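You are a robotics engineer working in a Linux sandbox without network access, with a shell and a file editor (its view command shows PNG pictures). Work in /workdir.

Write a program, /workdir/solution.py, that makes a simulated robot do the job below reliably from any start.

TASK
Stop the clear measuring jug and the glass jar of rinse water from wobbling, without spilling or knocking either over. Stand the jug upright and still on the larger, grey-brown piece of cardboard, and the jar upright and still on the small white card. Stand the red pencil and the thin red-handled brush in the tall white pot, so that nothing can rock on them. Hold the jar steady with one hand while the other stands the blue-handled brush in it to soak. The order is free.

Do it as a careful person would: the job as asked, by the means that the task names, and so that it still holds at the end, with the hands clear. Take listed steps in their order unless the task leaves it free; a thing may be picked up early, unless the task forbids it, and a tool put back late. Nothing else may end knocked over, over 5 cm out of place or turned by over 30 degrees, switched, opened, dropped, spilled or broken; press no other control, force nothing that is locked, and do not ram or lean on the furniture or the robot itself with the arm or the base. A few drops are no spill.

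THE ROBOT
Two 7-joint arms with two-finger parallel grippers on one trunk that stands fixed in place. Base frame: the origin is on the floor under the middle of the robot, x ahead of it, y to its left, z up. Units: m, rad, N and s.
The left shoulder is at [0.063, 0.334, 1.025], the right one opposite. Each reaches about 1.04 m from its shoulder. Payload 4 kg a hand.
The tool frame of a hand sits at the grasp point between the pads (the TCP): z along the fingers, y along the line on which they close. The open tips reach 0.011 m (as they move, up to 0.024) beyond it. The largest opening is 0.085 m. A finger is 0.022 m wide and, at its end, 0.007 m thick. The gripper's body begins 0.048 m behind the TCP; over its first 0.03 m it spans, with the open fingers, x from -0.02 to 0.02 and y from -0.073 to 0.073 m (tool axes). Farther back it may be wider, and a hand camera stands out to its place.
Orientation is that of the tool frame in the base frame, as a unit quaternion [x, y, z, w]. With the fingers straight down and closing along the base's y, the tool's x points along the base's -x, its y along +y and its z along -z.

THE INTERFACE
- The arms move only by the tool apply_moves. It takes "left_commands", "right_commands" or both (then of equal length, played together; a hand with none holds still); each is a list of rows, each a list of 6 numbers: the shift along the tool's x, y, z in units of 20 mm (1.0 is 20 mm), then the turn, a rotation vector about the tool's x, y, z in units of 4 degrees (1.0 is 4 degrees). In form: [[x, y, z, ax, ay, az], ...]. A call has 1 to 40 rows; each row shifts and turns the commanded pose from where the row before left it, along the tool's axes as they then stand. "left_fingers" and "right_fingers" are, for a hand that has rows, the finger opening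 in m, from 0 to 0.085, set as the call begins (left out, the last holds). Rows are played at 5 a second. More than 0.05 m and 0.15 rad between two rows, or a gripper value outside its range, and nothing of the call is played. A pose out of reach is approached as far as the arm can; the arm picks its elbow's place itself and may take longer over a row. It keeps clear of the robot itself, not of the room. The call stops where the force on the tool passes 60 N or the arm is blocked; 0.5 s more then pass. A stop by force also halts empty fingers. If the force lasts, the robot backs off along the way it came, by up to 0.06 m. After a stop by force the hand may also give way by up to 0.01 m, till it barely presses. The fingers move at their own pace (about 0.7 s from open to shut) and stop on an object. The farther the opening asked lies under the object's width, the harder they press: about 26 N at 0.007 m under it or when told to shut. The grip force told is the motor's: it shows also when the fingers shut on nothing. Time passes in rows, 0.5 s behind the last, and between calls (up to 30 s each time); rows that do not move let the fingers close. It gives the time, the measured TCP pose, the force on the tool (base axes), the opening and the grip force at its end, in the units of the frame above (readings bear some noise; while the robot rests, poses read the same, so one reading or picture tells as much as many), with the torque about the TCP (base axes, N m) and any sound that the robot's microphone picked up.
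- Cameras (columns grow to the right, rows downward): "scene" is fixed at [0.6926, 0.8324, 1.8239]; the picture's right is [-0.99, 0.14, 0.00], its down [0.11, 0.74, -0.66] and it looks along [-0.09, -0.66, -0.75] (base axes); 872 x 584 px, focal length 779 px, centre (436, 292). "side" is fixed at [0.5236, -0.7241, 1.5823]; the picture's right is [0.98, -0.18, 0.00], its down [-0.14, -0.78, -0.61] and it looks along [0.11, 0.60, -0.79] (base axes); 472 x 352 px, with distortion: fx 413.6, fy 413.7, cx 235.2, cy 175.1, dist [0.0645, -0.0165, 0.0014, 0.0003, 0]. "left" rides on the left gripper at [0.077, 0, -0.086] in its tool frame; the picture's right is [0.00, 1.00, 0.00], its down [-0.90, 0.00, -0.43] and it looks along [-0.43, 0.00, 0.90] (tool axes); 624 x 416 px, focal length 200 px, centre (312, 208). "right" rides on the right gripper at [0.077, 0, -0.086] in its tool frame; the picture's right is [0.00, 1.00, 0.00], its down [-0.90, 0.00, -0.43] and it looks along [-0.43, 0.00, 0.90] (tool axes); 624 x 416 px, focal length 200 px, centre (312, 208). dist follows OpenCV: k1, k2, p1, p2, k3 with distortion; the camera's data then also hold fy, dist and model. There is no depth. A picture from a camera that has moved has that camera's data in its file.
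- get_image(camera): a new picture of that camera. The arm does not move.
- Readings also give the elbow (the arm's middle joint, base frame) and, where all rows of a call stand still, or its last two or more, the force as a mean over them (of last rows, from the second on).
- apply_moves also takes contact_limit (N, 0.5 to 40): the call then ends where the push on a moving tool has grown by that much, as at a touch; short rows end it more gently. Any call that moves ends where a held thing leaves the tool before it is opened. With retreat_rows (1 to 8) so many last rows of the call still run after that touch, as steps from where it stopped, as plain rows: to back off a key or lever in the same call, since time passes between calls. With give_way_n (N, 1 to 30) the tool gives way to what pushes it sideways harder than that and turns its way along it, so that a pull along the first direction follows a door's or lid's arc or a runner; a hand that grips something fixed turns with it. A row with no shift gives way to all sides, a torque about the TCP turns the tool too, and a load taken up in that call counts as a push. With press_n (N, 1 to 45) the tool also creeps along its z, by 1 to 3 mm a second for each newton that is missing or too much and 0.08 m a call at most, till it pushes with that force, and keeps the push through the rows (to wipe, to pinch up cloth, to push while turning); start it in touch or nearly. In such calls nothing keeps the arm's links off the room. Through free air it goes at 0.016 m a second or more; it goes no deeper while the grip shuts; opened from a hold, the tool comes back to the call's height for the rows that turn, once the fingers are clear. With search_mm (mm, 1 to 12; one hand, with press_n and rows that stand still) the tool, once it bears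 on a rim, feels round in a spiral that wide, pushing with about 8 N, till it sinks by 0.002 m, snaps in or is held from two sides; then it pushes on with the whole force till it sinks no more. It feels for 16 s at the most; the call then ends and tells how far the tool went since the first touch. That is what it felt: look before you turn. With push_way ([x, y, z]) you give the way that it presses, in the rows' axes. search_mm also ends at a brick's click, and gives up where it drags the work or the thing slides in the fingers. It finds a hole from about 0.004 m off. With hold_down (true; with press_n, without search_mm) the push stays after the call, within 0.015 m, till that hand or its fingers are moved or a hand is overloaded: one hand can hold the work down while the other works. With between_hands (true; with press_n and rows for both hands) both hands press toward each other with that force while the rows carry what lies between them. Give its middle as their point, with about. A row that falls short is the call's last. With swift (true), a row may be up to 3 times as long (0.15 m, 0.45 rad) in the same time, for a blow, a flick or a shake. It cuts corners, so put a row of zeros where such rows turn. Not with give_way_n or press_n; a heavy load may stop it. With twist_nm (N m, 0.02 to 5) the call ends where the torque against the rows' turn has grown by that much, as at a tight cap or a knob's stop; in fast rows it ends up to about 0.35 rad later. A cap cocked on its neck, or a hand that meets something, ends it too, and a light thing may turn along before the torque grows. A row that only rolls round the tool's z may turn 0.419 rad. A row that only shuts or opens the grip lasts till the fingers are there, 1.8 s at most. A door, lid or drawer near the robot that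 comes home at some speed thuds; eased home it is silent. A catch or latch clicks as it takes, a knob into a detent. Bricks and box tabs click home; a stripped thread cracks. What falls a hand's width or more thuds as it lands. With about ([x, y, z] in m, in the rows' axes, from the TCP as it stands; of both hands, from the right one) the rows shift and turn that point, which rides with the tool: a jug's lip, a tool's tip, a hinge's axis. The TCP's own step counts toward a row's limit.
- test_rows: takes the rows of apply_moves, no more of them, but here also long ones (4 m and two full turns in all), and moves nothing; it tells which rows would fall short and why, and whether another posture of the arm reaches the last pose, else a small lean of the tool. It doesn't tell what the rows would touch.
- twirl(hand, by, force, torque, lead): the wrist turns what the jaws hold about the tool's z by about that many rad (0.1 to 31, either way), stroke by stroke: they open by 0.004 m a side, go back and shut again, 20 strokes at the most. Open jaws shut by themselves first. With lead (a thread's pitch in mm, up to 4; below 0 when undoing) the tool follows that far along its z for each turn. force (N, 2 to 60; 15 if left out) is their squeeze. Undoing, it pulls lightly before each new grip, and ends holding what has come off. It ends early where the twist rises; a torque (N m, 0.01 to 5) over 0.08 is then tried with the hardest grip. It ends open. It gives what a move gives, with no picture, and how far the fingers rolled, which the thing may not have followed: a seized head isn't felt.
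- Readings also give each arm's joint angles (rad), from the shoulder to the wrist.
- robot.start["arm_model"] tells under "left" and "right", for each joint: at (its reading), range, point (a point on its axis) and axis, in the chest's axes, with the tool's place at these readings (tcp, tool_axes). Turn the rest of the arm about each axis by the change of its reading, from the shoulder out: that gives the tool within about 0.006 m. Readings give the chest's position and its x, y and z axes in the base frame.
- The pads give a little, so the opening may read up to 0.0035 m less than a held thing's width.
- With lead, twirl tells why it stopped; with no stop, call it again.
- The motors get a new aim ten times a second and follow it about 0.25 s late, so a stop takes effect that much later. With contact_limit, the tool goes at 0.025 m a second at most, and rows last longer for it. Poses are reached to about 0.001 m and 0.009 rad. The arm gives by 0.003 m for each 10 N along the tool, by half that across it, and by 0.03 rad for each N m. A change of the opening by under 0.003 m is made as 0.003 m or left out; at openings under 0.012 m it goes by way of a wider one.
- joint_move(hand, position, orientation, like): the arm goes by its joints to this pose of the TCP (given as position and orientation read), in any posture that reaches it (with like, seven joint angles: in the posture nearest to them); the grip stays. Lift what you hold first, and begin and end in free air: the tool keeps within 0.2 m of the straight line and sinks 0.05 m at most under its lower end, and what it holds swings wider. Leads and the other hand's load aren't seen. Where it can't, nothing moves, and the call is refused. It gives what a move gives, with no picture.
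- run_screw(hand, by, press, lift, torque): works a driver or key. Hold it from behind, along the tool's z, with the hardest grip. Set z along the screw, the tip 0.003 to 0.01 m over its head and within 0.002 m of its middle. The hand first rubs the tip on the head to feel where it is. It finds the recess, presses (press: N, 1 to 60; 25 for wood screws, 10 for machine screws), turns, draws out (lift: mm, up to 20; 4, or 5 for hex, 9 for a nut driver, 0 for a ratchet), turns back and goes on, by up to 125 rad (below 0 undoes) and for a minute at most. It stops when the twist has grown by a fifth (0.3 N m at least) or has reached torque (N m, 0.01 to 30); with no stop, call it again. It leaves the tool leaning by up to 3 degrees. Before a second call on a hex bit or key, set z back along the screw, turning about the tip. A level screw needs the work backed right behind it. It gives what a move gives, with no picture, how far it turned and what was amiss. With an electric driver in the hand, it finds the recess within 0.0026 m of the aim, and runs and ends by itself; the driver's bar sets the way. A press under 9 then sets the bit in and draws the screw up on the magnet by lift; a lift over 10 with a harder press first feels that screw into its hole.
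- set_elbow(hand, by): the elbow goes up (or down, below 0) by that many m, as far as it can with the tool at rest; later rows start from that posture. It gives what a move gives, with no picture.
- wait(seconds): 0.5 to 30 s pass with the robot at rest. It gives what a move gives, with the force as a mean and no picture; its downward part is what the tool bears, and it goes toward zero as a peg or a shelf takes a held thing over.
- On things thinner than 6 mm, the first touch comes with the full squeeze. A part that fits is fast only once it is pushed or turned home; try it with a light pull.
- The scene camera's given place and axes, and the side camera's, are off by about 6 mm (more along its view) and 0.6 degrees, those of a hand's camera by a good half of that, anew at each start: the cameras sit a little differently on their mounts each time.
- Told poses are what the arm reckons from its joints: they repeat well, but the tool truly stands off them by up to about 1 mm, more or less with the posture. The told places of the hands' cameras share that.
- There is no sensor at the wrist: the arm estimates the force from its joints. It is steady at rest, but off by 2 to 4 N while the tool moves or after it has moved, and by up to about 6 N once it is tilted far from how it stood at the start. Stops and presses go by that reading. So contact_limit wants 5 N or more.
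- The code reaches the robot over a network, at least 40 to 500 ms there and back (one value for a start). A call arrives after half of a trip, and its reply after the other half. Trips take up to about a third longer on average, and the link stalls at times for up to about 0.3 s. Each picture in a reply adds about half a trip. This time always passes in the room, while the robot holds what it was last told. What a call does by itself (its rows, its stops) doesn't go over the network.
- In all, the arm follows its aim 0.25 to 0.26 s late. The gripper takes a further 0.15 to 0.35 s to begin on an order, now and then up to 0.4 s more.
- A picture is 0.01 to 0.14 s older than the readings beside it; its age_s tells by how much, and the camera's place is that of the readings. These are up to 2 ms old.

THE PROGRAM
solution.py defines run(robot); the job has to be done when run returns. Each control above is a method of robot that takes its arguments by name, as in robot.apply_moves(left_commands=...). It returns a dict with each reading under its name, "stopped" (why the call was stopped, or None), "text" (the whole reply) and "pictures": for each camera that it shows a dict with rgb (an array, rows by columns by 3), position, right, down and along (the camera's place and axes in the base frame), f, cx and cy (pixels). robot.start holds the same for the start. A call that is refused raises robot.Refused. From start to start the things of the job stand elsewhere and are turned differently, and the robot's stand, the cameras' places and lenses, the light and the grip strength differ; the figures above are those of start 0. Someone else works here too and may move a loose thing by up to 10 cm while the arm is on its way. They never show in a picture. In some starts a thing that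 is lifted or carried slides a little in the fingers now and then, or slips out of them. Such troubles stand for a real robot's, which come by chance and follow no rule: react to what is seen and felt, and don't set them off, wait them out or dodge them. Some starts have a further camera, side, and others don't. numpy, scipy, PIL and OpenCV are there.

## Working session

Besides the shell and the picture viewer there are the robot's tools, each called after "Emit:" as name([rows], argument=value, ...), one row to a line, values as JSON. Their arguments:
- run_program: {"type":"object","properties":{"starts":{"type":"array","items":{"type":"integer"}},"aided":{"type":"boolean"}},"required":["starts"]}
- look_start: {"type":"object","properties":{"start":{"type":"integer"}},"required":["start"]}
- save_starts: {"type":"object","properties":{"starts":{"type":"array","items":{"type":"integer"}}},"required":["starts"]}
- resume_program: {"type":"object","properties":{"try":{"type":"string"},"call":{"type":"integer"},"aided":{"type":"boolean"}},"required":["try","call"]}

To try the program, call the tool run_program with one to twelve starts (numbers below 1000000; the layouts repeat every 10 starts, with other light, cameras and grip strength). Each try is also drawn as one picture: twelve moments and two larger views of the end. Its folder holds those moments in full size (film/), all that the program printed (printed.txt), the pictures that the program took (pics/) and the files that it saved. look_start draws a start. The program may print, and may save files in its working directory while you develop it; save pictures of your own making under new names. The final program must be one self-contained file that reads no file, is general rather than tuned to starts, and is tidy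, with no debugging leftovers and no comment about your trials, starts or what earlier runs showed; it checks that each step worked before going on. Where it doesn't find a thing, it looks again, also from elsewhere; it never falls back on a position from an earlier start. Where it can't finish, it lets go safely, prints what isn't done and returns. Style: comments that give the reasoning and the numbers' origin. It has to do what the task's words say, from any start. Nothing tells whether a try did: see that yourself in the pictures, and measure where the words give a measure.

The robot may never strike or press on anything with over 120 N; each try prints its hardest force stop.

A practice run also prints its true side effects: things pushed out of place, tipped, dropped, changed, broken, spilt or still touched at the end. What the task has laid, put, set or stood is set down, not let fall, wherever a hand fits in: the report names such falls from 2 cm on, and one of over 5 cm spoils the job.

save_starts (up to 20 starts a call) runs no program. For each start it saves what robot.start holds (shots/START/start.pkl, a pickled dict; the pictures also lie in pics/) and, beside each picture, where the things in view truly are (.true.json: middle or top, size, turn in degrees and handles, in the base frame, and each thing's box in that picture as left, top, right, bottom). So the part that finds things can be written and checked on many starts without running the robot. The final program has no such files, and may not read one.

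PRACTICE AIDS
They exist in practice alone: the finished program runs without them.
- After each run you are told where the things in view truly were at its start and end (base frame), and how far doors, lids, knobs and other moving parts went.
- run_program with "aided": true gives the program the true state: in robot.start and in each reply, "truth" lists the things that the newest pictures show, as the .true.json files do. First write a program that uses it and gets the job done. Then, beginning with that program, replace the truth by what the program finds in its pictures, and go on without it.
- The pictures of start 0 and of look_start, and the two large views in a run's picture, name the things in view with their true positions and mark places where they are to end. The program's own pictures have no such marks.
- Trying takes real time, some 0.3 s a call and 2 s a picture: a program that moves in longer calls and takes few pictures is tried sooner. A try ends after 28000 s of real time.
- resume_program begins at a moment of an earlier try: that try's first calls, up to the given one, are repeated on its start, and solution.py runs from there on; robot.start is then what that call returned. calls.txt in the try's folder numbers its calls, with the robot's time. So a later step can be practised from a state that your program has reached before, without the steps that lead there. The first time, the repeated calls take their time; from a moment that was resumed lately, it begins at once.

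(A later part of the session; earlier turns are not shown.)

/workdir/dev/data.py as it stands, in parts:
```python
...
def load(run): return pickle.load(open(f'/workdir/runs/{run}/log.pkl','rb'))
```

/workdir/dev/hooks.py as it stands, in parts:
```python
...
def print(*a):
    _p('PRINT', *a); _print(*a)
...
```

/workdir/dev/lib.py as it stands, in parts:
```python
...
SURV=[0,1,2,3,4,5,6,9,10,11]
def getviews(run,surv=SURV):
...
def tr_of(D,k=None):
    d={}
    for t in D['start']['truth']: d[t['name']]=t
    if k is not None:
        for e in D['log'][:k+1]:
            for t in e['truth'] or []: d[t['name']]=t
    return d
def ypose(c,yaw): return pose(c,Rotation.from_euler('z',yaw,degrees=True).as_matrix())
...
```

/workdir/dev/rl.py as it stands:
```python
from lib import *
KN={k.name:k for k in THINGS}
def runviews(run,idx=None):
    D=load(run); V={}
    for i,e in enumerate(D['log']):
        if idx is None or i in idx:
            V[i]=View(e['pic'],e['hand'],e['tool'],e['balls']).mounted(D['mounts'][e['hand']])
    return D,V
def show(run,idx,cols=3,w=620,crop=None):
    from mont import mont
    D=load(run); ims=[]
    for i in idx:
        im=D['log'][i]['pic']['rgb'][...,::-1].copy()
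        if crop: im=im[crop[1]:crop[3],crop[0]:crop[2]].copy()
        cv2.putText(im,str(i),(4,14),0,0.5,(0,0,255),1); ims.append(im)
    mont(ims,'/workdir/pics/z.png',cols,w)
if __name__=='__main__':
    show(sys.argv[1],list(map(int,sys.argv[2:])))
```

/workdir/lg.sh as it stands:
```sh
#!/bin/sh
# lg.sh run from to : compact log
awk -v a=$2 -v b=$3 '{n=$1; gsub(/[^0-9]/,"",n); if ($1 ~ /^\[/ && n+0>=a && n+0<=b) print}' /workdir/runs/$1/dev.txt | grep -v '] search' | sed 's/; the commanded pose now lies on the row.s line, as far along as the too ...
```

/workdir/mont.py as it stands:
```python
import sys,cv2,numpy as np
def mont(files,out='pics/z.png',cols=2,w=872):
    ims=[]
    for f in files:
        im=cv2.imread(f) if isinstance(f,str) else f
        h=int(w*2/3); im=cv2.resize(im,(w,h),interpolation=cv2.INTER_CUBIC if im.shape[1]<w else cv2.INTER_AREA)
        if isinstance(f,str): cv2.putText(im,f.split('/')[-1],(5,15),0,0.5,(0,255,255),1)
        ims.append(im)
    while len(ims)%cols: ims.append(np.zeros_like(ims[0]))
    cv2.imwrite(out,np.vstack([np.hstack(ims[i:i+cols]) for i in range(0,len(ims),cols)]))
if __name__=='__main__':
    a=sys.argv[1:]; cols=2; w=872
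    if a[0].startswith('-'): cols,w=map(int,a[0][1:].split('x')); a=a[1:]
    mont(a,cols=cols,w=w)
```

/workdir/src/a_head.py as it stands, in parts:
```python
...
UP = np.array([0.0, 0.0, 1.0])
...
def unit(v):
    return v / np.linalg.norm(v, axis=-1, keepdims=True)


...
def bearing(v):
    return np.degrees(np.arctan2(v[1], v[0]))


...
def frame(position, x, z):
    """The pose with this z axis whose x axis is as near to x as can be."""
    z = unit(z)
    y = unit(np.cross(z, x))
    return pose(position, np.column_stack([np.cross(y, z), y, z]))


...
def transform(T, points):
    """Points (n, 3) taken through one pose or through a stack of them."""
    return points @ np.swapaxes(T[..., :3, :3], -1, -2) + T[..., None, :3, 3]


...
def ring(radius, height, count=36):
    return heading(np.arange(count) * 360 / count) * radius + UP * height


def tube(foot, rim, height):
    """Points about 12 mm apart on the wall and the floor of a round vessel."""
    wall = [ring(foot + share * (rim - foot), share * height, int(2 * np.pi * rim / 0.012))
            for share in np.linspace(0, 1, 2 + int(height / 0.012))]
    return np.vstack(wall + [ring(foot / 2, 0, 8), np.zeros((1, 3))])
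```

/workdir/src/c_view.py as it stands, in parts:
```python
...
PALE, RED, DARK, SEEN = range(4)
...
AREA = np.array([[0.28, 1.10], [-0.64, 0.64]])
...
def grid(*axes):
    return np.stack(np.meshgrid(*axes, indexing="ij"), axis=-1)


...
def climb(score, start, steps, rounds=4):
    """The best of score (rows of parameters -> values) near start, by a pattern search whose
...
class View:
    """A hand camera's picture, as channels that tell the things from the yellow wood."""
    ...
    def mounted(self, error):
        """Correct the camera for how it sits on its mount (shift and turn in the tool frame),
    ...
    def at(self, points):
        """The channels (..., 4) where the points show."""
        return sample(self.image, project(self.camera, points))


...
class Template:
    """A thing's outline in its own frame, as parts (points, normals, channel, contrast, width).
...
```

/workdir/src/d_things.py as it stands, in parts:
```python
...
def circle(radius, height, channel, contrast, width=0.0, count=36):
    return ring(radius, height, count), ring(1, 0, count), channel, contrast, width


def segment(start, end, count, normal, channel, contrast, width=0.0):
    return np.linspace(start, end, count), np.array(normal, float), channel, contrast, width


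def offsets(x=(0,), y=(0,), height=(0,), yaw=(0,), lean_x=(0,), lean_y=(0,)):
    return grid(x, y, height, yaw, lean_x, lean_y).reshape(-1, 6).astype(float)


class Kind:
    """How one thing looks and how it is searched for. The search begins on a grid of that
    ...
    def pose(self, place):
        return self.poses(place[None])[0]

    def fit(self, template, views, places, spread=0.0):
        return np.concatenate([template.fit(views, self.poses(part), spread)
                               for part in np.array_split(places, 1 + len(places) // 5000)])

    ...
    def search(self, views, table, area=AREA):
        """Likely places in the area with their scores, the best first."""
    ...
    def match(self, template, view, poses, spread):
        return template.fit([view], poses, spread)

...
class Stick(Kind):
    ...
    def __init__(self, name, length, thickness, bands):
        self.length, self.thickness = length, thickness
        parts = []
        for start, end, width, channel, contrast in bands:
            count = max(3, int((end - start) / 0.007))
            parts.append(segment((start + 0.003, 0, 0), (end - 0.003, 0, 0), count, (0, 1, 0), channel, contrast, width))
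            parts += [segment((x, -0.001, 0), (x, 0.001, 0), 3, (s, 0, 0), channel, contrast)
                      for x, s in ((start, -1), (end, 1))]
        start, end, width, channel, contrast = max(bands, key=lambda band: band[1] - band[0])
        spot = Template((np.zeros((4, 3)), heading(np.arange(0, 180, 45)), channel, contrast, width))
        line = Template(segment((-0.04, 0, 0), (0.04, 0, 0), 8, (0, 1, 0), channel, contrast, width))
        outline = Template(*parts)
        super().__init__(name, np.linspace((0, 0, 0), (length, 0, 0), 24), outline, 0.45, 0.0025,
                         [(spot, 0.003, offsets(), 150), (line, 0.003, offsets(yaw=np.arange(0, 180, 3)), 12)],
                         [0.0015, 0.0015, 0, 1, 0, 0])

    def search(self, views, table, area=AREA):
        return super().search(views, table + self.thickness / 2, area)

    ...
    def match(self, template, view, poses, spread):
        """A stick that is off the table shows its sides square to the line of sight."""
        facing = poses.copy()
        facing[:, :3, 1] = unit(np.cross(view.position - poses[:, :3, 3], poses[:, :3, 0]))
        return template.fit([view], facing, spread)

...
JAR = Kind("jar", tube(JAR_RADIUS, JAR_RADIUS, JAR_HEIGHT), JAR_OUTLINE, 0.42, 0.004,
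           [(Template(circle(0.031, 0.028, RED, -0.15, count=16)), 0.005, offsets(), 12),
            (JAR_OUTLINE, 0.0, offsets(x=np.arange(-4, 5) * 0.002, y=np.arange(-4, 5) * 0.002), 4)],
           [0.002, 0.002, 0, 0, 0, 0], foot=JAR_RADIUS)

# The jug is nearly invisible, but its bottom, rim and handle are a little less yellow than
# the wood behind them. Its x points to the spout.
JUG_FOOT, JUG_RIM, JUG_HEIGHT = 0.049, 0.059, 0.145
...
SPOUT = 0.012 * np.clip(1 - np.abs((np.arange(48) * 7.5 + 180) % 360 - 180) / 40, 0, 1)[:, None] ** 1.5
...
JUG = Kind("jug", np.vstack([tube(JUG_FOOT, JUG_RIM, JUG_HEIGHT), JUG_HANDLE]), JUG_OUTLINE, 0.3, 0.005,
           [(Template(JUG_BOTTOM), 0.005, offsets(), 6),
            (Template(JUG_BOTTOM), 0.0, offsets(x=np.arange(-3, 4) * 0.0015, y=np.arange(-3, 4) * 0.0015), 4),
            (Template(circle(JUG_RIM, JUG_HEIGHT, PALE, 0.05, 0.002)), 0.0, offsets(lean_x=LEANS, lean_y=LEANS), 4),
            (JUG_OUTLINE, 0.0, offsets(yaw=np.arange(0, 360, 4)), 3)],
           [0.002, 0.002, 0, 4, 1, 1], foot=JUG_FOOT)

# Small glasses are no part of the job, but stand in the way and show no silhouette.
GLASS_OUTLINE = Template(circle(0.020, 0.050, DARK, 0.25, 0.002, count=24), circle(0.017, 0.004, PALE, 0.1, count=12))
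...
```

```bash
cd /workdir; grep '] view' runs/008_start9/dev.txt | head -48 | sed 's/ view//' | tr '\n' ' '; cd dev; python3 - <<'E'
from rl import *
from mont import mont
ims=[]
for run,i in (('008_start3',38),('008_start3',39),('008_start3',41),('008_start8',8)):
    D=load(run); ims.append(D['log'][i]['pic']['rgb'][...,::-1].copy())
mont(ims,'/workdir/pics/z.png',2,620)
E
```

```text
[0] 0 left [0] 1 right [5] 2 left [7] 3 left [9] 4 left [11] 5 left [13] 6 right [15] 7 right [17] 8 right [19] 9 right [22] 10 left [24] 11 left [29] 12 left [32] 13 left [38] 14 left [42] 15 left [46] 16 right [48] 17 right [52] 18 right [54] 19 right [57] 20 right [63] 21 right [65] 22 right [69] 23 left [72] 24 left [88] 25 left [90] 26 left [92] 27 left [94] 28 left [96] 29 right [98] 30 right [100] 31 right [102] 32 right [105] 33 left [117] 34 right [124] 35 right [131] 36 left [135] 37 right [152] 38 right [164] 39 left [171] 40 left [178] 41 right [181] 42 left [184] 43 left [187] 44 left [192] 45 left [201] 46 left [203] 47 left 
```

View /workdir/pics/z.png

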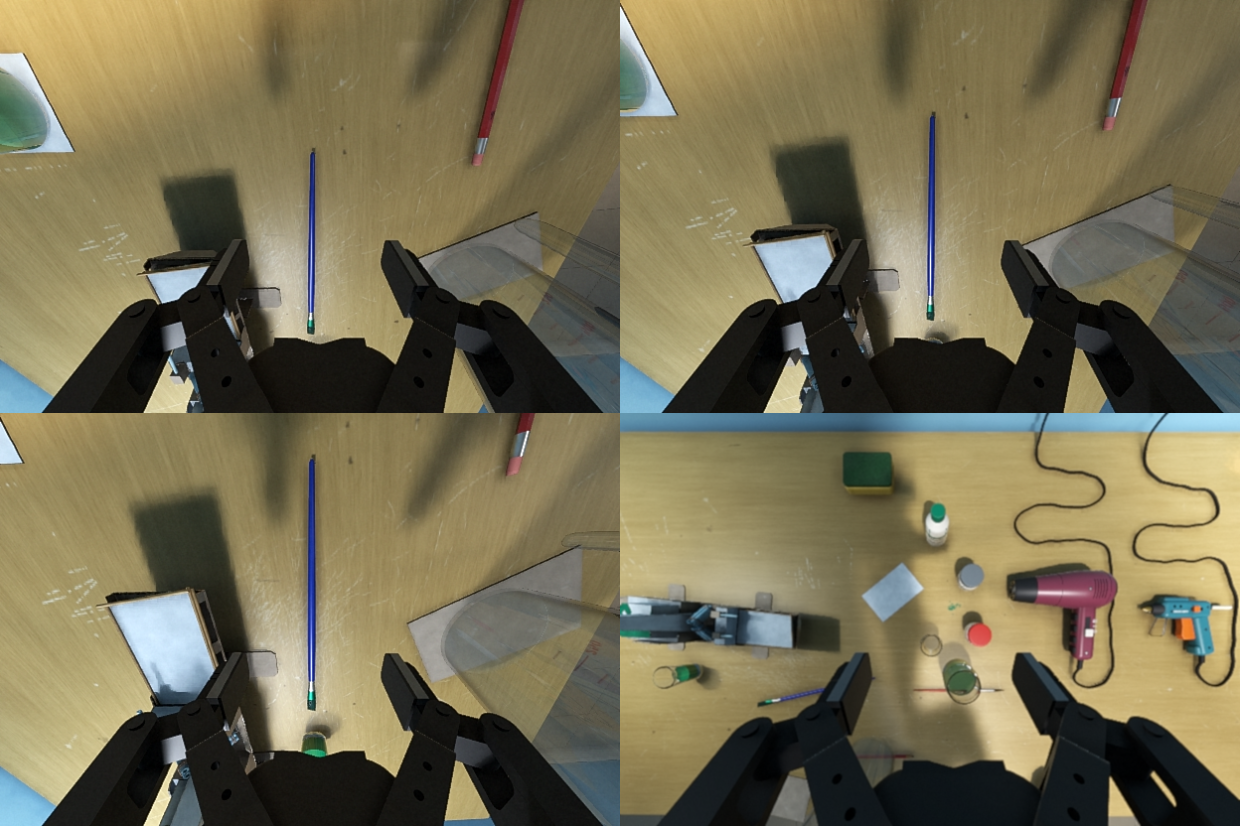

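```bash
cd /workdir/dev; python3 - <<'E'
from rl import *
D=load('008_start3'); e=D['log'][15]
for n,t in e['truth'].items(): print(n,t)
E
cat data.py; cat t_prof.py | head -40
```

```text
jug {'name': 'measuring jug', 'centre': [0.528, 0.26, 0.825], 'size': [0.173, 0.12, 0.145], 'yaw': -93.0, 'tilt': 0, 'foot_top_z': [0.752, 0.897], 'handles': [[0.524, 0.18, 0.832]]}
cardboard {'name': 'cardboard test panel', 'centre': [0.528, 0.265, 0.751], 'size': [0.15, 0.09, 0.002], 'yaw': 23.0, 'tilt': 0, 'foot_top_z': [0.75, 0.752]}
jar {'name': 'rinse jar', 'centre': [0.725, -0.13, 0.792], 'size': [0.064, 0.064, 0.085], 'yaw': -90.0, 'tilt': 0, 'foot_top_z': [0.75, 0.835]}
white card {'name': 'white name card', 'centre': [0.953, 0.044, 0.751], 'size': [0.11, 0.07, 0.002], 'yaw': -6.0, 'tilt': 0, 'foot_top_z': [0.75, 0.751]}
pencil {'name': 'pencil', 'centre': [0.551, 0.05, 0.754], 'size': [0.172, 0.008, 0.008], 'yaw': -90.0, 'tilt': 0, 'foot_top_z': [0.75, 0.758]}
pot {'name': 'brush pot', 'centre': [0.502, -0.258, 0.812], 'size': [0.06, 0.06, 0.125], 'yaw': -68.0, 'tilt': 0, 'foot_top_z': [0.75, 0.875]}
thin brush {'name': 'round paint brush', 'centre': [0.69, -0.134, 0.753], 'size': [0.188, 0.006, 0.006], 'yaw': -90.0, 'tilt': 0, 'foot_top_z': [0.75, 0.756]}
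blue brush {'name': 'flat paint brush', 'centre': [0.71, 0.236, 0.754], 'size': [0.253, 0.011, 0.008], 'yaw': 83.0, 'tilt': 0, 'foot_top_z': [0.749, 0.758]}
import pickle,sys,numpy as np,cv2
sys.path.insert(0,'/workdir')
def load(run): return pickle.load(open(f'/workdir/runs/{run}/log.pkl','rb'))
from rl import *
np.set_printoptions(linewidth=250,precision=2,suppress=True)
def prof(v,T,L):
    x=np.arange(-0.012,L+0.012,0.008)
    def at(y): return v.at(transform(T,np.c_[x,x*0+y,x*0]))
    c=at(0); bg=(at(0.009)+at(-0.009))/2
    return (c-bg)[:,:3].T
for k in (PENCIL,THIN_BRUSH):
    A=[]
    for s in range(0,10):
        D,V,table,_=getviews(f'006_start{s}'); t=tr_of(D)['pencil' if k is PENCIL else 'round paint brush']
        for i in ((9,4) if k is PENCIL else (12,10)):
            p0=np.r_[np.array(t['centre'][:2])-heading(t['yaw'])[:2]*k.length/2,table+k.thickness/2,t['yaw'],0,0]
            p,sc=Kind.refine(k,[V[i]],p0); A.append(prof(V[i],k.pose(p),k.length))
    A=np.array(A); print(k.name); print(np.round(np.arange(-12,k.length*1000+12,8))); print(np.median(A,0)); print('body',A[:,:,6:17].mean(2).T)
```

```bash
cd /workdir/dev; cat >> rl.py <<'E'

def tpose(k,t):
    """true pose of a thing on the table"""
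    c=np.array(t['centre'],float); yaw=t['yaw']
    if isinstance(k,Stick): return None
    if k is JUG:
        h=np.array(t['handles'][0])-c; d=-unit(np.r_[h[:2],0]); return frame(np.r_[(c+0.0145*d)[:2],t['foot_top_z'][0]],d,UP)
    return ypose(np.r_[c[:2],t['foot_top_z'][0]],yaw)
E
python3 - <<'E'
from rl import *
# rectified pictures of the jug on the cardboard: at bottom height and rim height
rows=[]
for run,idx in (('008_start3',(14,15,17)),('008_start8',(14,15)),('008_start9',(15,26)),('008_start0',(15,))):
    D,V=runviews(run,idx)
    for i in idx:
        T=tpose(JUG,D['log'][i]['truth']['jug']); col=[]
        for z in (0.004,0.145):
            P=transform(T,grid(np.linspace(-.11,.11,220),np.linspace(-.11,.11,220),[z]).reshape(-1,3)).reshape(220,220,3)
            ch=V[i].at(P)
            for c,g in ((PALE,350),(DARK,-250)):
                im=np.uint8(np.clip(128+(ch[...,c]-np.median(ch[...,c]))*g,0,255))*(ch[...,SEEN]>.5); col.append(np.uint8(im))
        rows.append(np.vstack(col))
cv2.imwrite('../pics/z.png',np.hstack(rows))
E
```

```text
(no output)
```

View /workdir/pics/z.png

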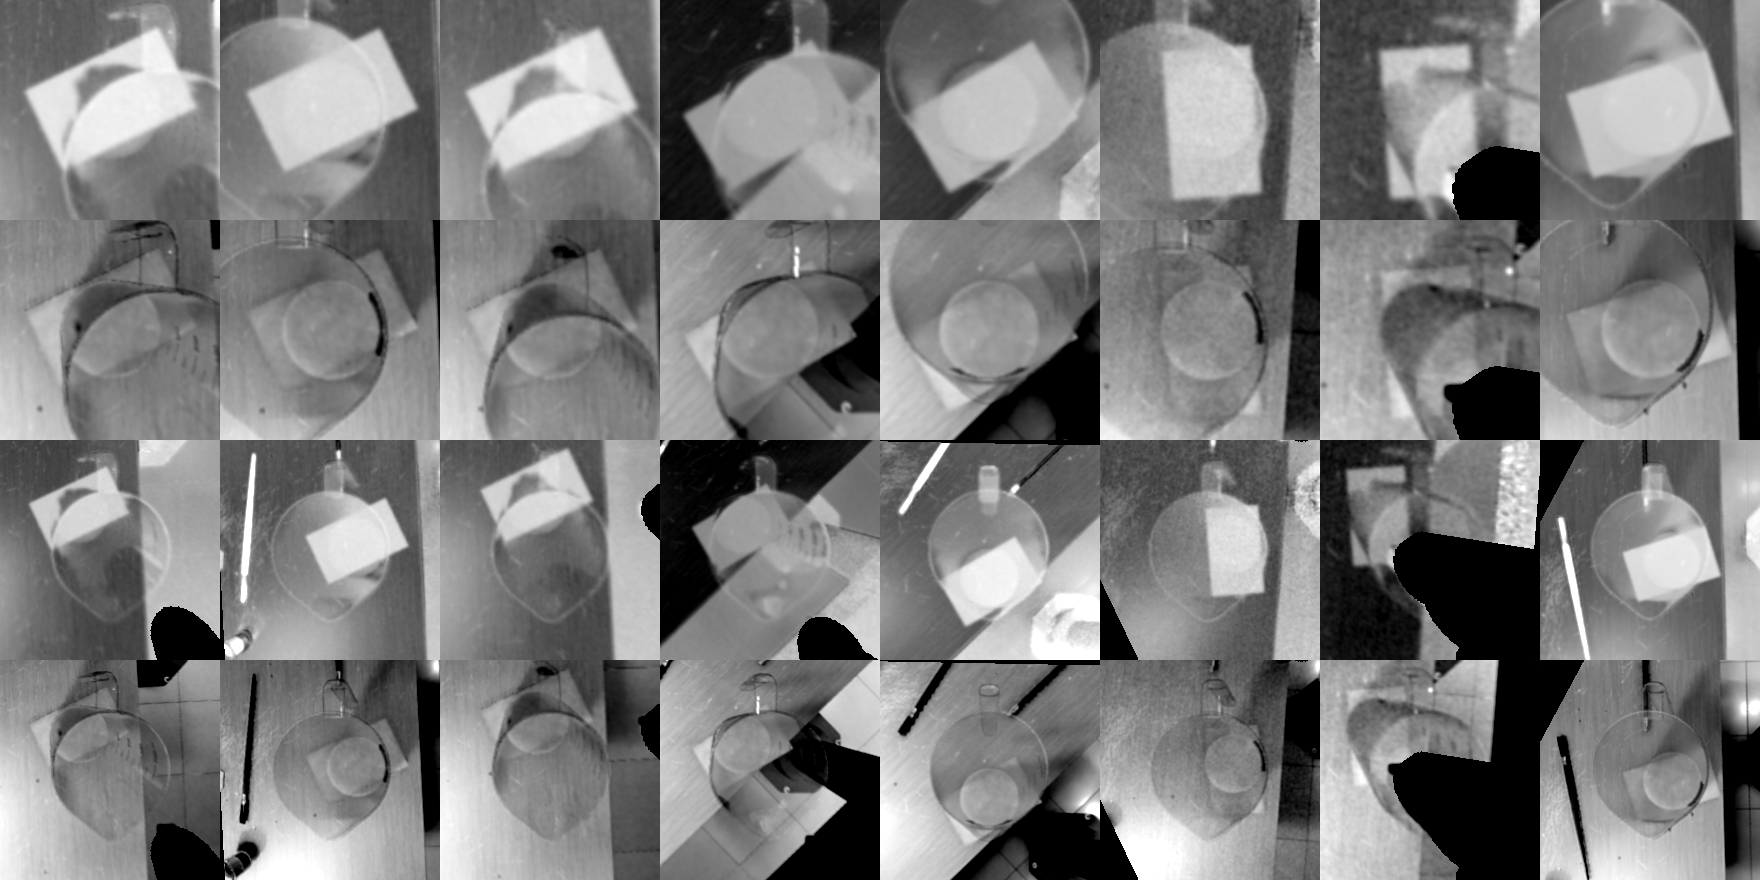

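```bash
cd /workdir/dev; python3 - <<'E'
from rl import *
np.set_printoptions(linewidth=200,precision=2,suppress=True)
rim=ring(JUG_RIM, JUG_HEIGHT, 48) + SPOUT * ring(1, 0, 48)
parts={'botP':Template(circle(.049,.004,PALE,.1)),'botD':Template(circle(.048,.004,DARK,-.1)),
'rimP':Template((rim,ring(1,0,48),PALE,.05,.002)),'rimE':Template((rim+ring(.0015,0,48),ring(1,0,48),PALE,.05,0)),'rimD':Template((rim,ring(1,0,48),DARK,-.1,.002)),
'hand':Template(*[segment((-0.066, s * 0.0105, 0.14), (-0.088, s * 0.0105, 0.14), 8, (0, s, 0), PALE, 0.08) for s in (1, -1)])}
ALL=Template(circle(.049,.004,PALE,.1),circle(.048,.004,DARK,-.1),(rim,ring(1,0,48),PALE,.05,.002),*[segment((-0.066, s * 0.0105, 0.14), (-0.088, s * 0.0105, 0.14), 8, (0, s, 0), PALE, 0.08) for s in (1, -1)])
print(list(parts))
for run,idx in (('008_start3',(3,10,11,14,15,17)),('008_start8',(0,3,10,11,14,15)),('008_start9',(0,3,10,11,15,26)),('008_start0',(0,3,10,11,14,15))):
    D,V=runviews(run,idx)
    for i in idx:
        t=D['log'][i]['truth']['jug']; T=tpose(JUG,t)
        p=np.r_[T[:3,3],bearing(T[:,0]),0,0] if t['tilt']<3 else D['log'][max(i,10)]['places']['jug'] if i!=11 else D['log'][12]['places'].get('jug',D['log'][11]['places']['jug'])
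        p,s=climb(lambda p:JUG.fit(ALL,[V[i]],p),p,JUG.steps)
        print(run,i,t['tilt'],round(s,2),np.array([JUG.fit(q,[V[i]],p[None])[0] for q in parts.values()]),(p[:2]-T[:2,3])*1000,p[4:], 'cam',V[i].position-T[:3,3])
E
```

```text
['botP', 'botD', 'rimP', 'rimE', 'rimD', 'hand']
008_start3 3 8 0.51 [0.7  0.55 0.37 0.69 0.05 0.65] [ 7.82 -1.75] [-7.62  0.62] cam [0.02 0.08 0.42]
008_start3 10 8 0.5 [ 0.38  0.22  0.56  0.61 -0.01  0.75] [10.07  0.  ] [-8.38  0.25] cam [ 0.04 -0.08  0.34]
008_start3 11 8 0.5 [ 0.43  0.17  0.59  0.71 -0.06  0.6 ] [10.07 -0.75] [-8.38  0.38] cam [ 0.05 -0.07  0.28]
008_start3 14 0 0.46 [0.28 0.08 0.56 0.66 0.1  0.73] [ 1.75 -7.5 ] [-0.88  3.25] cam [ 0.07 -0.09  0.34]
008_start3 15 0 0.54 [0.46 0.72 0.48 0.79 0.07 0.67] [-1.25  0.  ] [0.12 0.5 ] cam [-0.07 -0.    0.36]
008_start3 17 0 0.44 [0.44 0.05 0.53 0.43 0.12 0.64] [ 3.5 -8.5] [-2.    3.88] cam [ 0.03 -0.14  0.41]
008_start8 0 8 0.5 [0.58 0.18 0.51 0.85 0.08 0.72] [9.57 1.5 ] [-7.38 -0.38] cam [-0.12  0.11  0.43]
008_start8 3 8 0.47 [0.71 0.06 0.45 0.72 0.14 0.7 ] [10.32  0.75] [-7.88  0.38] cam [0.07 0.13 0.41]
008_start8 10 8 0.53 [ 0.47  0.26  0.56  0.68 -0.11  0.81] [11.82 -0.25] [-8.62  0.25] cam [ 0.04 -0.07  0.34]
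008_start8 11 8 0.52 [ 0.43  0.18  0.6   0.79 -0.18  0.68] [12.07 -0.25] [-8.5   0.25] cam [ 0.04 -0.07  0.28]
008_start8 14 0 0.5 [ 0.46  0.57  0.4   0.62 -0.07  0.85] [0.25 0.75] [-0.25  0.12] cam [0.09 0.01 0.34]
008_start8 15 0 0.66 [0.59 0.74 0.64 0.81 0.23 0.81] [1.  0.5] [0.25 0.  ] cam [-0.05  0.05  0.35]
008_start9 0 8 0.68 [0.73 0.8  0.53 0.86 0.29 0.81] [ 9.57 -0.75] [-7.75  0.62] cam [-0.06  0.08  0.4 ]
008_start9 3 8 0.48 [0.73 0.01 0.48 0.65 0.14 0.7 ] [10.57  0.  ] [-7.88  1.12] cam [0.12 0.13 0.41]
008_start9 10 8 0.54 [0.51 0.24 0.57 0.63 0.05 0.74] [10.82  0.5 ] [-7.75  0.  ] cam [ 0.04 -0.07  0.34]
008_start9 11 8 0.53 [ 0.53  0.19  0.6   0.77 -0.05  0.81] [11.32 -0.75] [-7.88  0.12] cam [ 0.05 -0.07  0.28]
008_start9 15 0 0.51 [0.5  0.7  0.38 0.81 0.03 0.78] [0.75 1.25] [0.25 0.12] cam [-0.06 -0.02  0.35]
008_start9 26 0 0.28 [ 0.28 -0.28  0.48  0.7  -0.13  0.45] [0. 1.] [-0.12  0.12] cam [ 0.15 -0.11  0.41]
008_start0 0 8 0.39 [ 0.56 -0.1   0.48  0.66  0.02  0.45] [ 9.57 -1.  ] [-7.25  0.  ] cam [-0.26  0.11  0.5 ]
008_start0 3 8 0.52 [0.67 0.14 0.52 0.66 0.15 0.67] [11.32 -1.5 ] [-8.12 -0.12] cam [0.02 0.12 0.41]
008_start0 10 8 0.56 [0.45 0.31 0.63 0.68 0.01 0.8 ] [ 9.82 -1.75] [-7.88  0.38] cam [-0.1  -0.08  0.32]
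008_start0 11 8 0.56 [0.39 0.19 0.71 0.76 0.31 0.65] [10.07 -1.25] [-8.12  0.38] cam [-0.09 -0.08  0.25]
008_start0 14 0 0.43 [ 0.28  0.4   0.38  0.56 -0.03  0.83] [-1.5 -1.5] [0.25 0.62] cam [-0.08 -0.06  0.34]
008_start0 15 0 0.56 [0.55 0.74 0.45 0.82 0.27 0.69] [-0.75 -0.75] [0.12 0.25] cam [-0.05  0.03  0.35]
```

```bash
cd /workdir && python3 - <<'E'
import re
p='src/d_things.py'; s=open(p).read()
s=s.replace('''        start, end, width, channel, contrast = max(bands, key=lambda band: band[1] - band[0])
''','''        start, end, width, channel, contrast = max(bands, key=lambda band: band[1] - band[0])
        # A handle that runs on beyond the ends counts against the place.
        parts += [segment((x + s * 0.004, 0, 0), (x + s * 0.03, 0, 0), 4, (0, 1, 0), channel, -contrast, width)
                  for x, s in ((0, -1), (length, 1))]
''')
a=s.index('# The jug is nearly invisible'); b=s.index('# Small glasses')
s=s[:a]+'''# The jug is nearly invisible, but its rim, bottom and handle are a little less yellow than
# the wood behind them. Its x points to the spout.
JUG_FOOT, JUG_RIM, JUG_HEIGHT = 0.049, 0.059, 0.145
SPOUT = 0.012 * np.clip(1 - np.abs((np.arange(48) * 7.5 + 180) % 360 - 180) / 40, 0, 1)[:, None] ** 1.5
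JUG_TOP = Template(circle(JUG_RIM + 0.0015, JUG_HEIGHT, PALE, 0.05))
JUG_OUTLINE = Template(
    circle(JUG_FOOT, 0.004, PALE, 0.1), circle(JUG_FOOT - 0.001, 0.004, DARK, -0.1, count=12),
    (ring(JUG_RIM, JUG_HEIGHT, 48)[::2] + (SPOUT * ring(1, 0, 48))[::2], ring(1, 0, 24), PALE, 0.05, 0.002),
    (ring(JUG_RIM + 0.0015, JUG_HEIGHT, 48) + SPOUT * ring(1, 0, 48), ring(1, 0, 48), PALE, 0.05, 0.0),
    *[segment((-0.066, s * 0.0105, 0.14), (-0.088, s * 0.0105, 0.14), 8, (0, s, 0), PALE, 0.08) for s in (1, -1)])
JUG_LEANS = offsets(lean_x=np.arange(-10, 11), lean_y=np.arange(-10, 11))
JUG_LEANS[:, :2] = -JUG_HEIGHT * np.radians(JUG_LEANS[:, 4:])   # the rim stays where it was found
JUG_HANDLE = grid([-0.08, -0.1], [-0.01, 0.01], np.linspace(0.03, JUG_HEIGHT, 9)).reshape(-1, 3)
JUG = Kind("jug", np.vstack([tube(JUG_FOOT, JUG_RIM, JUG_HEIGHT), JUG_HANDLE]), JUG_OUTLINE, 0.36, 0.004,
           [(JUG_TOP, 0.004, offsets(), 30),
            (JUG_TOP, 0.0, offsets(x=np.arange(-3, 4) * 0.0015, y=np.arange(-3, 4) * 0.0015), 6),
            (JUG_OUTLINE, 0.003, offsets(yaw=np.arange(0, 360, 4)), 6),
            (JUG_OUTLINE, 0.002, JUG_LEANS, 3)],
           [0.002, 0.002, 0, 4, 1, 1], foot=JUG_FOOT)

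'''+s[b:]
open(p,'w').write(s)
E
cd dev; cat > t_all.py <<'E'
# t_all.py kind...: search over all logged view sets
from rl import *
import re
def sets(run):
    """(views, area-limited?) of each search in the run"""
    out=[]
    for l in open(f'/workdir/runs/{run}/dev.txt'):
        m=re.match(r'\[(\d+)\] search (.*) \[(.*)\]',l)
        if m: out.append((m[2],tuple(map(int,m[3].split(',')))))
    return out
def centre(k,T): return transform(T,np.array([[k.length/2,0,0] if isinstance(k,Stick) else [-0.015,0,.0725] if k is JUG else [0,0,0]]))[0]
def judge(k,V,table,t,area=AREA):
    t0=time.process_time(); r=k.search(V,table,area); dt=time.process_time()-t0
    lying=t is not None and (t['tilt']<20 and t['foot_top_z'][0]<.757) and (not isinstance(k,Stick) or t['centre'][2]<.77)
    e=[(centre(k,k.pose(p))-t['centre'])[:2]*1000 if lying else np.array([999,999]) for p,s in r]
    good=[(s,x,p) for (p,s),x in zip(r,e) if np.linalg.norm(x)<12]; bad=[(s,p) for (p,s),x in zip(r,e) if np.linalg.norm(x)>=12]
    g=f'{good[0][0]:.2f}({good[0][1][0]:.0f},{good[0][1][1]:.0f})' if good else ('MISS' if lying else '-')
    near=bad and lying and np.linalg.norm(centre(k,k.pose(bad[0][1]))[:2]-t['centre'][:2])<.12
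    return f"{g}/{bad[0][0] if bad else 0:.2f}{'n' if near else ''}"
NM={'jug':'measuring jug','cardboard':'cardboard test panel','white card':'white name card','jar':'rinse jar','pot':'brush pot','pencil':'pencil','thin brush':'round paint brush','blue brush':'flat paint brush'}
if __name__=='__main__':
  runs=[a for a in sys.argv[1:] if a[0]=='0']; ks=[KN[a.replace('_',' ')] for a in sys.argv[1:] if a[0]!='0']
  for run in runs:
    if run=='006':
        res={k:[] for k in ks}
        for s in range(10):
            D,V,table,_=getviews(f'006_start{s}')
            for k in ks: res[k].append(judge(k,[V[i] for i in SURV],table,tr_of(D)[NM[k.name]]))
        for k in ks: print('006',k.name,*res[k])
        continue
    D=load(run)
    for k in ks:
        S=list(dict.fromkeys(v for n,v in sets(run) if n==k.name and max(v)<100)); out=[]
        for v in S:
            V=[View(e['pic'],e['hand'],e['tool'],e['balls']).mounted(D['mounts'][e['hand']]) for e in (D['log'][i] for i in v)]
            t=D['log'][v[-1]]['truth'].get(k.name)
            area=AREA if len(v)>2 or t is None else np.array(t['centre'])[:2,None]+(-.2,.2)
            out.append(f'{v[0]}+{len(v)-1}:'+judge(k,V,D['table'],t,area))
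        print(run,k.name,*out)
E
(python3 t_all.py 006 jug blue_brush > /tmp/a.txt &  python3 t_all.py 008_start0 008_start3 008_start8 008_start9 jug blue_brush > /tmp/b.txt; wait); cat /tmp/a.txt /tmp/b.txt
```

```text
006 jug MISS/0.23 MISS/0.37 MISS/0.25 MISS/0.26 MISS/0.39 MISS/0.29 MISS/0.26 MISS/0.26 MISS/0.37 MISS/0.27
006 blue brush 0.61(-0,1)/0.00 0.61(1,-1)/0.00 0.61(0,2)/0.00 0.60(-2,-2)/0.00 0.58(1,-2)/0.00 0.59(1,-4)/0.00 0.59(-0,-4)/0.00 0.61(3,-3)/0.00 0.60(2,-4)/0.00 0.59(-2,-0)/0.00
008_start0 jug 0+9:MISS/0.23 10+0:MISS/0.30 11+0:MISS/0.34n 14+1:0.56(-0,-1)/0.00
008_start0 blue brush 0+9:0.61(0,1)/0.00
008_start3 jug 0+9:MISS/0.22 10+0:MISS/0.35 11+0:MISS/0.34 14+1:0.54(-1,0)/0.00 16+7:MISS/0.32 30+7:MISS/0.25 42+7:MISS/0.26 54+7:MISS/0.27 64+7:MISS/0.25 80+7:MISS/0.29 92+7:MISS/0.26
008_start3 blue brush 0+9:0.60(-2,-3)/0.00 16+7:0.61(-2,-2)/0.00 30+7:0.61(-2,-3)/0.00 38+0:0.69(-3,-1)/0.66n 39+0:0.67(-3,-0)/0.64n 40+0:0.65(-3,-0)/0.60n 41+0:0.64(-3,-3)/0.62n 42+7:0.61(-2,-3)/0.00 54+7:0.61(-2,-3)/0.00 64+7:0.61(-2,-2)/0.00 76+0:0.69(-3,-1)/0.65n 77+0:0.67(-3,-1)/0.65n 78+0:0.67(-3,-1)/0.63n 79+0:0.63(-2,-2)/0.57n 80+7:0.61(-2,-3)/0.00 92+7:0.61(-2,-3)/0.00
008_start8 jug 0+9:MISS/0.28 10+0:MISS/0.30 11+0:MISS/0.36n 14+1:0.62(1,0)/0.00
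008_start8 blue brush 0+9:0.61(2,-4)/0.00 22+0:0.78(0,-0)/0.00
008_start9 jug 0+9:MISS/0.23 10+0:MISS/0.32 11+0:MISS/0.35 14+1:0.57(1,0)/0.00 25+7:0.41(-1,0)/0.00 46+7:0.40(0,7)/0.00 58+7:0.41(1,-1)/0.00 70+7:0.41(1,-0)/0.00 84+7:0.40(-0,-0)/0.00
008_start9 blue brush 0+9:0.59(-2,-0)/0.00 23+0:0.74(-1,-2)/0.00 24+0:0.70(-4,-2)/0.00 25+7:0.65(2,-3)/0.00 42+0:0.69(1,-2)/0.69n 43+0:0.67(2,-4)/0.00 44+0:0.69(2,-3)/0.72n 45+0:0.68(-0,-0)/0.00 46+7:0.65(2,-3)/0.00 58+7:0.65(2,-2)/0.00 70+7:0.65(3,-3)/0.00 82+0:0.72(2,-3)/0.00 83+0:0.69(1,-2)/0.68n 84+7:0.60(1,-2)/0.00 96+0:0.68(1,-4)/0.65n 97+0:0.67(0,-3)/0.00
```

```bash
cd /workdir; ./lg.sh 008_start8 70 73 200 | tail -5; tail -3 runs/008_start8/calls.txt | cut -c1-400;  ./lg.sh 008_start9 338 342 170 | grep -v 'best_pose\|spot'; grep -n '^ *34[01]\b' runs/008_start9/calls.txt | cut -c1-400; ./lg.sh 008_start9 352 361 170 | grep -v 'best_pose\|spot'; grep -c 'found no way' runs/008_start*/dev.txt
```

```text
[71] apply r t=186  420,-400,1120 F -3,-0,-1 w 0.0853 
[71] choose left 133 0.2s (0.36,'az',120,'pitch',90,[-0.1,1.2,-1.2,1.2,-2.1,-1.4,0.1])
[72] joint l t=191  739,-156,982 F -1,0,1 w 0.0057 q 3,10,-4,8,-4,7,5  HELD [-80,0,21] 49 0.825
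[73] PRINT n
[73] real 413 cpu 45
70 182.8 s apply_moves
71 185.5 s apply_moves
72 191.2 s joint_move
[338] view 93 right
[339] joint r t=884  420,-400,1120 F 1,3,0 w 0.0851 q -1,-1,1,17,-1,12,3 
[339] choose right 48 0.1s (0.09,'az',-60,'pitch',75,[1.7,0.8,1.5,1.7,-0.5,1.4,-1.2])
[340] joint r t=891  439,-228,997 F 0,1,-0 w 0.0851 q 8,4,8,17,-3,13,-5 
[341] PRINT Looking for the pencil: the right arm did not get there: it found no way there; nothing moved.
[342] joint r t=894  420,-400,1120 F 2,3,-1 w 0.0851 q 0,-1,3,17,-0,12,2 
[342] choose right 48 0.1s (0.06,'az',-60,'pitch',75,[1.2,0.5,1.2,1.5,-0.3,1.3,-1.1])
340:340 890.7 s joint_move
341:341 894.2 s joint_move
[352] apply l t=924  561,-98,840 F 0,0,-0 w 0.0851 
[352] choose left 32 0.1s (0.05,'az',-90,'pitch',90,[0.6,1.0,-0.3,0.9,0.2,1.2,0.8])
[352] choose right 32 0.1s None
[353] joint l t=925  562,-77,840 F -1,1,-0 w 0.0851 q 6,10,-2,9,2,12,8 
[354] view 97 left
[355] apply l t=928  562,-77,839 F -1,1,-0 w 0.0259 
[356] apply l t=932 lim 560,-63,785 F -0,-1,1 w 0.0259 
[357] apply l t=936 lim 560,-64,774 F -0,1,2 w 0.0259 TOUCH
[358] apply l t=937  560,-64,775 F 1,0,1 w 0.0259 
[359] apply l t=939  560,-64,775 F 0,0,1 w 0.0072 
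[360] apply l t=942  560,-64,840 F -2,-0,-1 w 0.0072  HELD [-27,0,21] 0 0.814
[360] choose right 3 0.0s (0.87,'az',-40,'pitch',30,[1.1,1.4,1.2,0.8,-0.1,1.1,-1.5])
[360] choose left 144 0.2s (2.26,'az',0,'pitch',18,[0.5,1.0,-0.3,1.0,-1.4,-0.8,1.4])
[360] choose right 3 0.0s (1.81,'az',-25,'pitch',40,[1.2,1.3,1.3,1.2,-0.6,0.7,-0.9])
[360] choose left 144 0.2s None
[360] choose right 3 0.0s None
[360] choose right 3 0.0s None
[360] choose right 3 0.0s None
[360] choose right 3 0.0s (2.1,'az',35,'pitch',40,[-0.1,0.9,-0.5,1.7,0.4,-0.1,0.2])
[360] choose left 144 0.2s None
[360] choose right 3 0.0s (0.49,'az',50,'pitch',40,[-0.4,1.1,-0.9,1.5,0.3,0.2,0.7])
[360] choose left 144 0.2s None
[360] choose right 3 0.0s (0.65,'az',65,'pitch',40,[-0.4,1.2,-0.9,1.2,0.0,0.6,1.2])
[360] choose left 144 0.2s None
[360] choose right 3 0.0s (2.27,'az',80,'pitch',40,[-0.2,1.3,-0.7,0.6,-0.2,1.2,1.5])
[360] choose left 144 0.2s None
[360] PRINT Setback: the right arm has no free way.
[361] apply r t=946  420,-400,1120 F 1,3,-0 w 0.0851 
[361] choose left 155 0.2s (0.27,'az',90,'pitch',90,[0.7,0.8,0.4,1.4,-0.3,1.0,-1.8])
runs/008_start0/dev.txt:0
runs/008_start3/dev.txt:0
runs/008_start8/dev.txt:1
runs/008_start9/dev.txt:3
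```

```bash
cd /workdir; ./lg.sh 008_start9 72 200 120 | grep -v '] view\|] joint\|best_pose\|spot [cwjp]' | awk '{n=$1; gsub(/[^0-9]/,"",n); if (n+0>=103 && n+0<=179) print}' | head -90
```

```text
[103] spot blue brush True [0.526,0.233,0.755,-60.033] err [-7.2,14.2,0.8] tilt 0
[103] spot thin brush True [0.59,-0.088,0.754,270.25] err [1.6,1.6,0.8] tilt 0
[103] choose left 19 0.0s (0.04,'az',-90,'pitch',90,[0.6,0.8,-0.3,1.4,0.3,1.0,0.6])
[103] choose right 19 0.1s (0.11,'az',-90,'pitch',90,[0.9,0.7,0.4,1.7,-0.3,0.9,-1.9])
[106] apply l t=290  452,-59,839 F -0,1,0 w 0.0259 
[107] apply l t=293 lim 452,-59,785 F 0,0,0 w 0.0259 
[108] apply l t=296 lim 453,-59,774 F -1,0,-0 w 0.0259 TOUCH
[109] apply l t=297  453,-59,775 F -1,0,-1 w 0.0259 
[110] apply l t=300  453,-59,775 F -0,0,-1 w 0.0072 
[111] apply l t=302  453,-59,840 F -2,-0,-2 w 0.0072  HELD [-59,0,21] 10 0.814
[111] choose left 216 0.2s (0.74,'az',-90,'pitch',0,[0.4,0.9,-0.1,1.5,1.2,-1.2,-0.7])
[114] choose right 48 0.0s (0.17,'az',-15,'pitch',50,[-0.4,-0.4,-0.8,2.1,0.3,0.7,-1.0])
[118] apply l t=320  532,-240,1054 F 2,1,-3 w 0.0067  HELD [-59,0,21] 93 0.911
[119] apply l t=323 lim 533,-241,1004 F -0,2,-2 w 0.0067  HELD [-58,0,21] 93 0.861
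[120] apply l t=328 lim 534,-241,916 F -0,3,-3 w 0.0067  HELD [-59,1,20] 93 0.773
[121] apply l t=331 lim 533,-241,898 F -2,3,2 w 0.0067  HELD [-59,0,20] 93 0.755
[122] apply l t=334  533,-241,898 F -1,2,-2 w 0.0259 
[123] apply l t=335  533,-181,892 F 1,2,-1 w 0.0259 
[127] apply l t=344  533,-181,892 F 1,3,-2 w 0.0851 
[127] choose left 48 0.0s (0.03,'az',-60,'pitch',55,[0.5,0.4,-0.4,1.6,0.1,0.6,0.2])
[132] choose left 21 0.0s (2.55,'az',-90,'pitch',90,[0.7,1.1,0.1,0.6,-0.1,1.4,0.9])
[132] choose right 21 0.1s (2.16,'az',90,'pitch',90,[0.1,0.8,-0.4,1.4,0.3,1.0,1.0])
[135] spot thin brush True [0.59,-0.089,0.754,270.125] err [1.2,0.6,0.8] tilt 0
[136] apply r t=366  590,-163,839 F 0,2,0 w 0.0259 
[137] apply r t=369 lim 591,-164,785 F 1,3,2 w 0.0259 
[138] apply r t=373 lim 591,-164,774 F 0,1,2 w 0.0259 TOUCH
[139] apply r t=374  591,-164,775 F 0,1,0 w 0.0259 
[140] apply r t=376  591,-164,775 F 0,1,0 w 0.0056 
[141] apply r t=379  591,-165,840 F -0,2,-1 w 0.0056  HELD [-20,0,22] 0 0.815
[141] choose right 185 0.2s (0.15,'az',-30,'pitch',90,[0.8,0.8,0.6,1.5,-0.5,1.0,-0.6])
[145] apply r t=392  536,-83,795 F -0,2,1 w 0.0056  HELD [-20,0,22] 0 0.77
[146] apply r t=396 lim 535,-83,775 F -0,2,2 w 0.0056 TOUCH HELD [-21,1,22] 0 0.75
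[147] apply r t=398  535,-83,775 F -0,2,2 w 0.0259 
[148] apply r t=401  535,-82,895 F -0,1,-1 w 0.0259 
[149] apply r t=404  535,-82,895 F -0,1,-1 w 0.0848 
[149] choose left 21 0.1s None
[149] choose right 21 0.1s (0.09,'az',150,'pitch',90,[0.2,0.8,-0.6,1.6,0.5,1.0,1.6])
[152] spot thin brush True [0.601,-0.12,0.754,150.217] err [2.3,-0.6,0.8] tilt 0
[153] apply r t=416  476,-48,839 F 0,1,0 w 0.0256 
[154] apply r t=419 lim 477,-50,785 F 1,1,2 w 0.0259 
[155] apply r t=422 lim 477,-48,774 F 0,0,2 w 0.0256 TOUCH
[156] apply r t=423  477,-48,775 F 0,0,1 w 0.0259 
[157] apply r t=426  477,-48,775 F -0,0,1 w 0.0051 
[158] apply r t=428  478,-49,840 F 0,1,-1 w 0.0051  HELD [-46,0,22] 0 0.814
[158] choose right 216 0.2s (0.9,'az',90,'pitch',0,[-1.1,1.4,-1.3,1.4,-0.3,1.2,1.8])
[161] choose left 48 0.0s (0.18,'az',-15,'pitch',50,[1.4,0.5,0.1,1.3,0.6,1.0,-1.3])
[165] apply r t=444  545,-288,1052 F -1,3,1 w 0.0051  HELD [-47,0,22] 90 0.912
[166] apply r t=447 lim 544,-288,1004 F 0,2,1 w 0.0051  HELD [-46,0,22] 90 0.864
[167] apply r t=451 lim 544,-288,914 F -1,3,2 w 0.0051  HELD [-46,0,22] 90 0.774
[168] apply r t=454 lim 544,-289,895 F -0,2,5 w 0.0051  HELD [-46,0,22] 90 0.755
[169] apply r t=457  544,-289,894 F 1,3,2 w 0.0259 
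[170] apply r t=458  544,-350,893 F 0,4,2 w 0.0259 
[174] apply r t=468  544,-349,893 F 0,4,2 w 0.0851 
[174] choose right 48 0.0s (0.03,'az',0,'pitch',70,[0.0,-0.0,-0.2,1.9,0.1,0.9,-0.3])
[179] choose left 32 0.1s (0.04,'az',-60,'pitch',90,[0.4,1.0,-0.2,1.0,0.2,1.2,0.5])
[179] choose right 32 0.1s (0.17,'az',-60,'pitch',90,[0.7,1.1,0.5,0.7,-0.4,1.4,-1.5])
```

```bash
cd /workdir/dev; grep -h 'best_pose jar' ../runs/008_start*/dev.txt | cut -c1-110; python3 - <<'E'
from rl import *
np.set_printoptions(linewidth=200,precision=2,suppress=True)
cols=[]
for run,idx in (('008_start3',(25,26)),('008_start0',(17,18,19)),('008_start8',(18,)),('008_start9',(18,19))):
    D,V=runviews(run,idx)
    for i in idx:
        t=D['log'][i]['truth']['jar']; T=tpose(JAR,t); col=[]; print(run,i,t['tilt'],t['foot_top_z'],V[i].position-T[:3,3])
        for z,c,g in ((0.085,DARK,-120),(0.028,RED,400),(0.028,DARK,-120)):
            P=transform(T,grid(np.linspace(-.044,.044,220),np.linspace(-.044,.044,220),[z]).reshape(-1,3)).reshape(220,220,3)
            ch=V[i].at(P); im=np.uint8(np.clip(128+(ch[...,c]-np.median(ch[...,c]))*g,0,255)*(ch[...,SEEN]>.5))
            im=np.dstack([im]*3).copy()
            for a in range(0,360,15): cv2.circle(im,(int(110+np.cos(np.radians(a))*2500*(.028 if z>.05 else .031)),int(110+np.sin(np.radians(a))*2500*(.028 if z>.05 else .031))),1,(0,0,255),-1)
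            col.append(im)
        cols.append(np.vstack(col))
cv2.imwrite('../pics/z.png',np.hstack(cols))
E
```

```text
[49] best_pose jar [18] 0.32 [0.05, 0.02, 1.0] z 0.758 err [-4.2, 1.2] tilt 0
[51] best_pose jar [19] 0.39 [-0.0, -0.0, 1.0] z 0.779 err [-0.5, 2.0] tilt 3
[54] best_pose jar [20] 0.58 [-0.0, -0.0, 1.0] z 0.778 err [-0.6, 2.1] tilt 3
[69] best_pose jar [26] 0.76 [-0.11, 0.02, 0.99] z 0.778 err [7.2, -1.9] tilt 0
[72] best_pose jar [27] 0.79 [-0.01, 0.0, 1.0] z 0.781 err [3.8, -1.6] tilt 6
[50] best_pose jar [18] 0.52 [0.06, 0.02, 1.0] z 0.785 err [-4.3, -1.9] tilt 0
[53] best_pose jar [19] 0.57 [0.01, 0.0, 1.0] z 0.773 err [-1.0, -1.1] tilt 3
[52] best_pose jar [18] 0.40 [-0.0, -0.0, 1.0] z 0.77 err [3.0, 1.5] tilt 0
[54] best_pose jar [19] 0.43 [0.02, 0.0, 1.0] z 0.781 err [1.3, 1.1] tilt 0
[57] best_pose jar [20] 0.53 [0.03, 0.03, 1.0] z 0.781 err [-0.8, -0.8] tilt 1
008_start3 25 0 [0.75, 0.835] [-0.06  0.01  0.23]
008_start3 26 0 [0.78, 0.865] [-0.03  0.01  0.18]
008_start0 17 0 [0.75, 0.835] [ 0.01 -0.    0.23]
008_start0 18 0 [0.78, 0.865] [0.02 0.   0.17]
008_start0 19 3 [0.797, 0.887] [0.02 0.   0.17]
008_start8 18 0 [0.78, 0.865] [0.02 0.01 0.17]
008_start9 18 0 [0.78, 0.865] [0.03 0.01 0.17]
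008_start9 19 0 [0.792, 0.877] [0.03 0.01 0.17]
```

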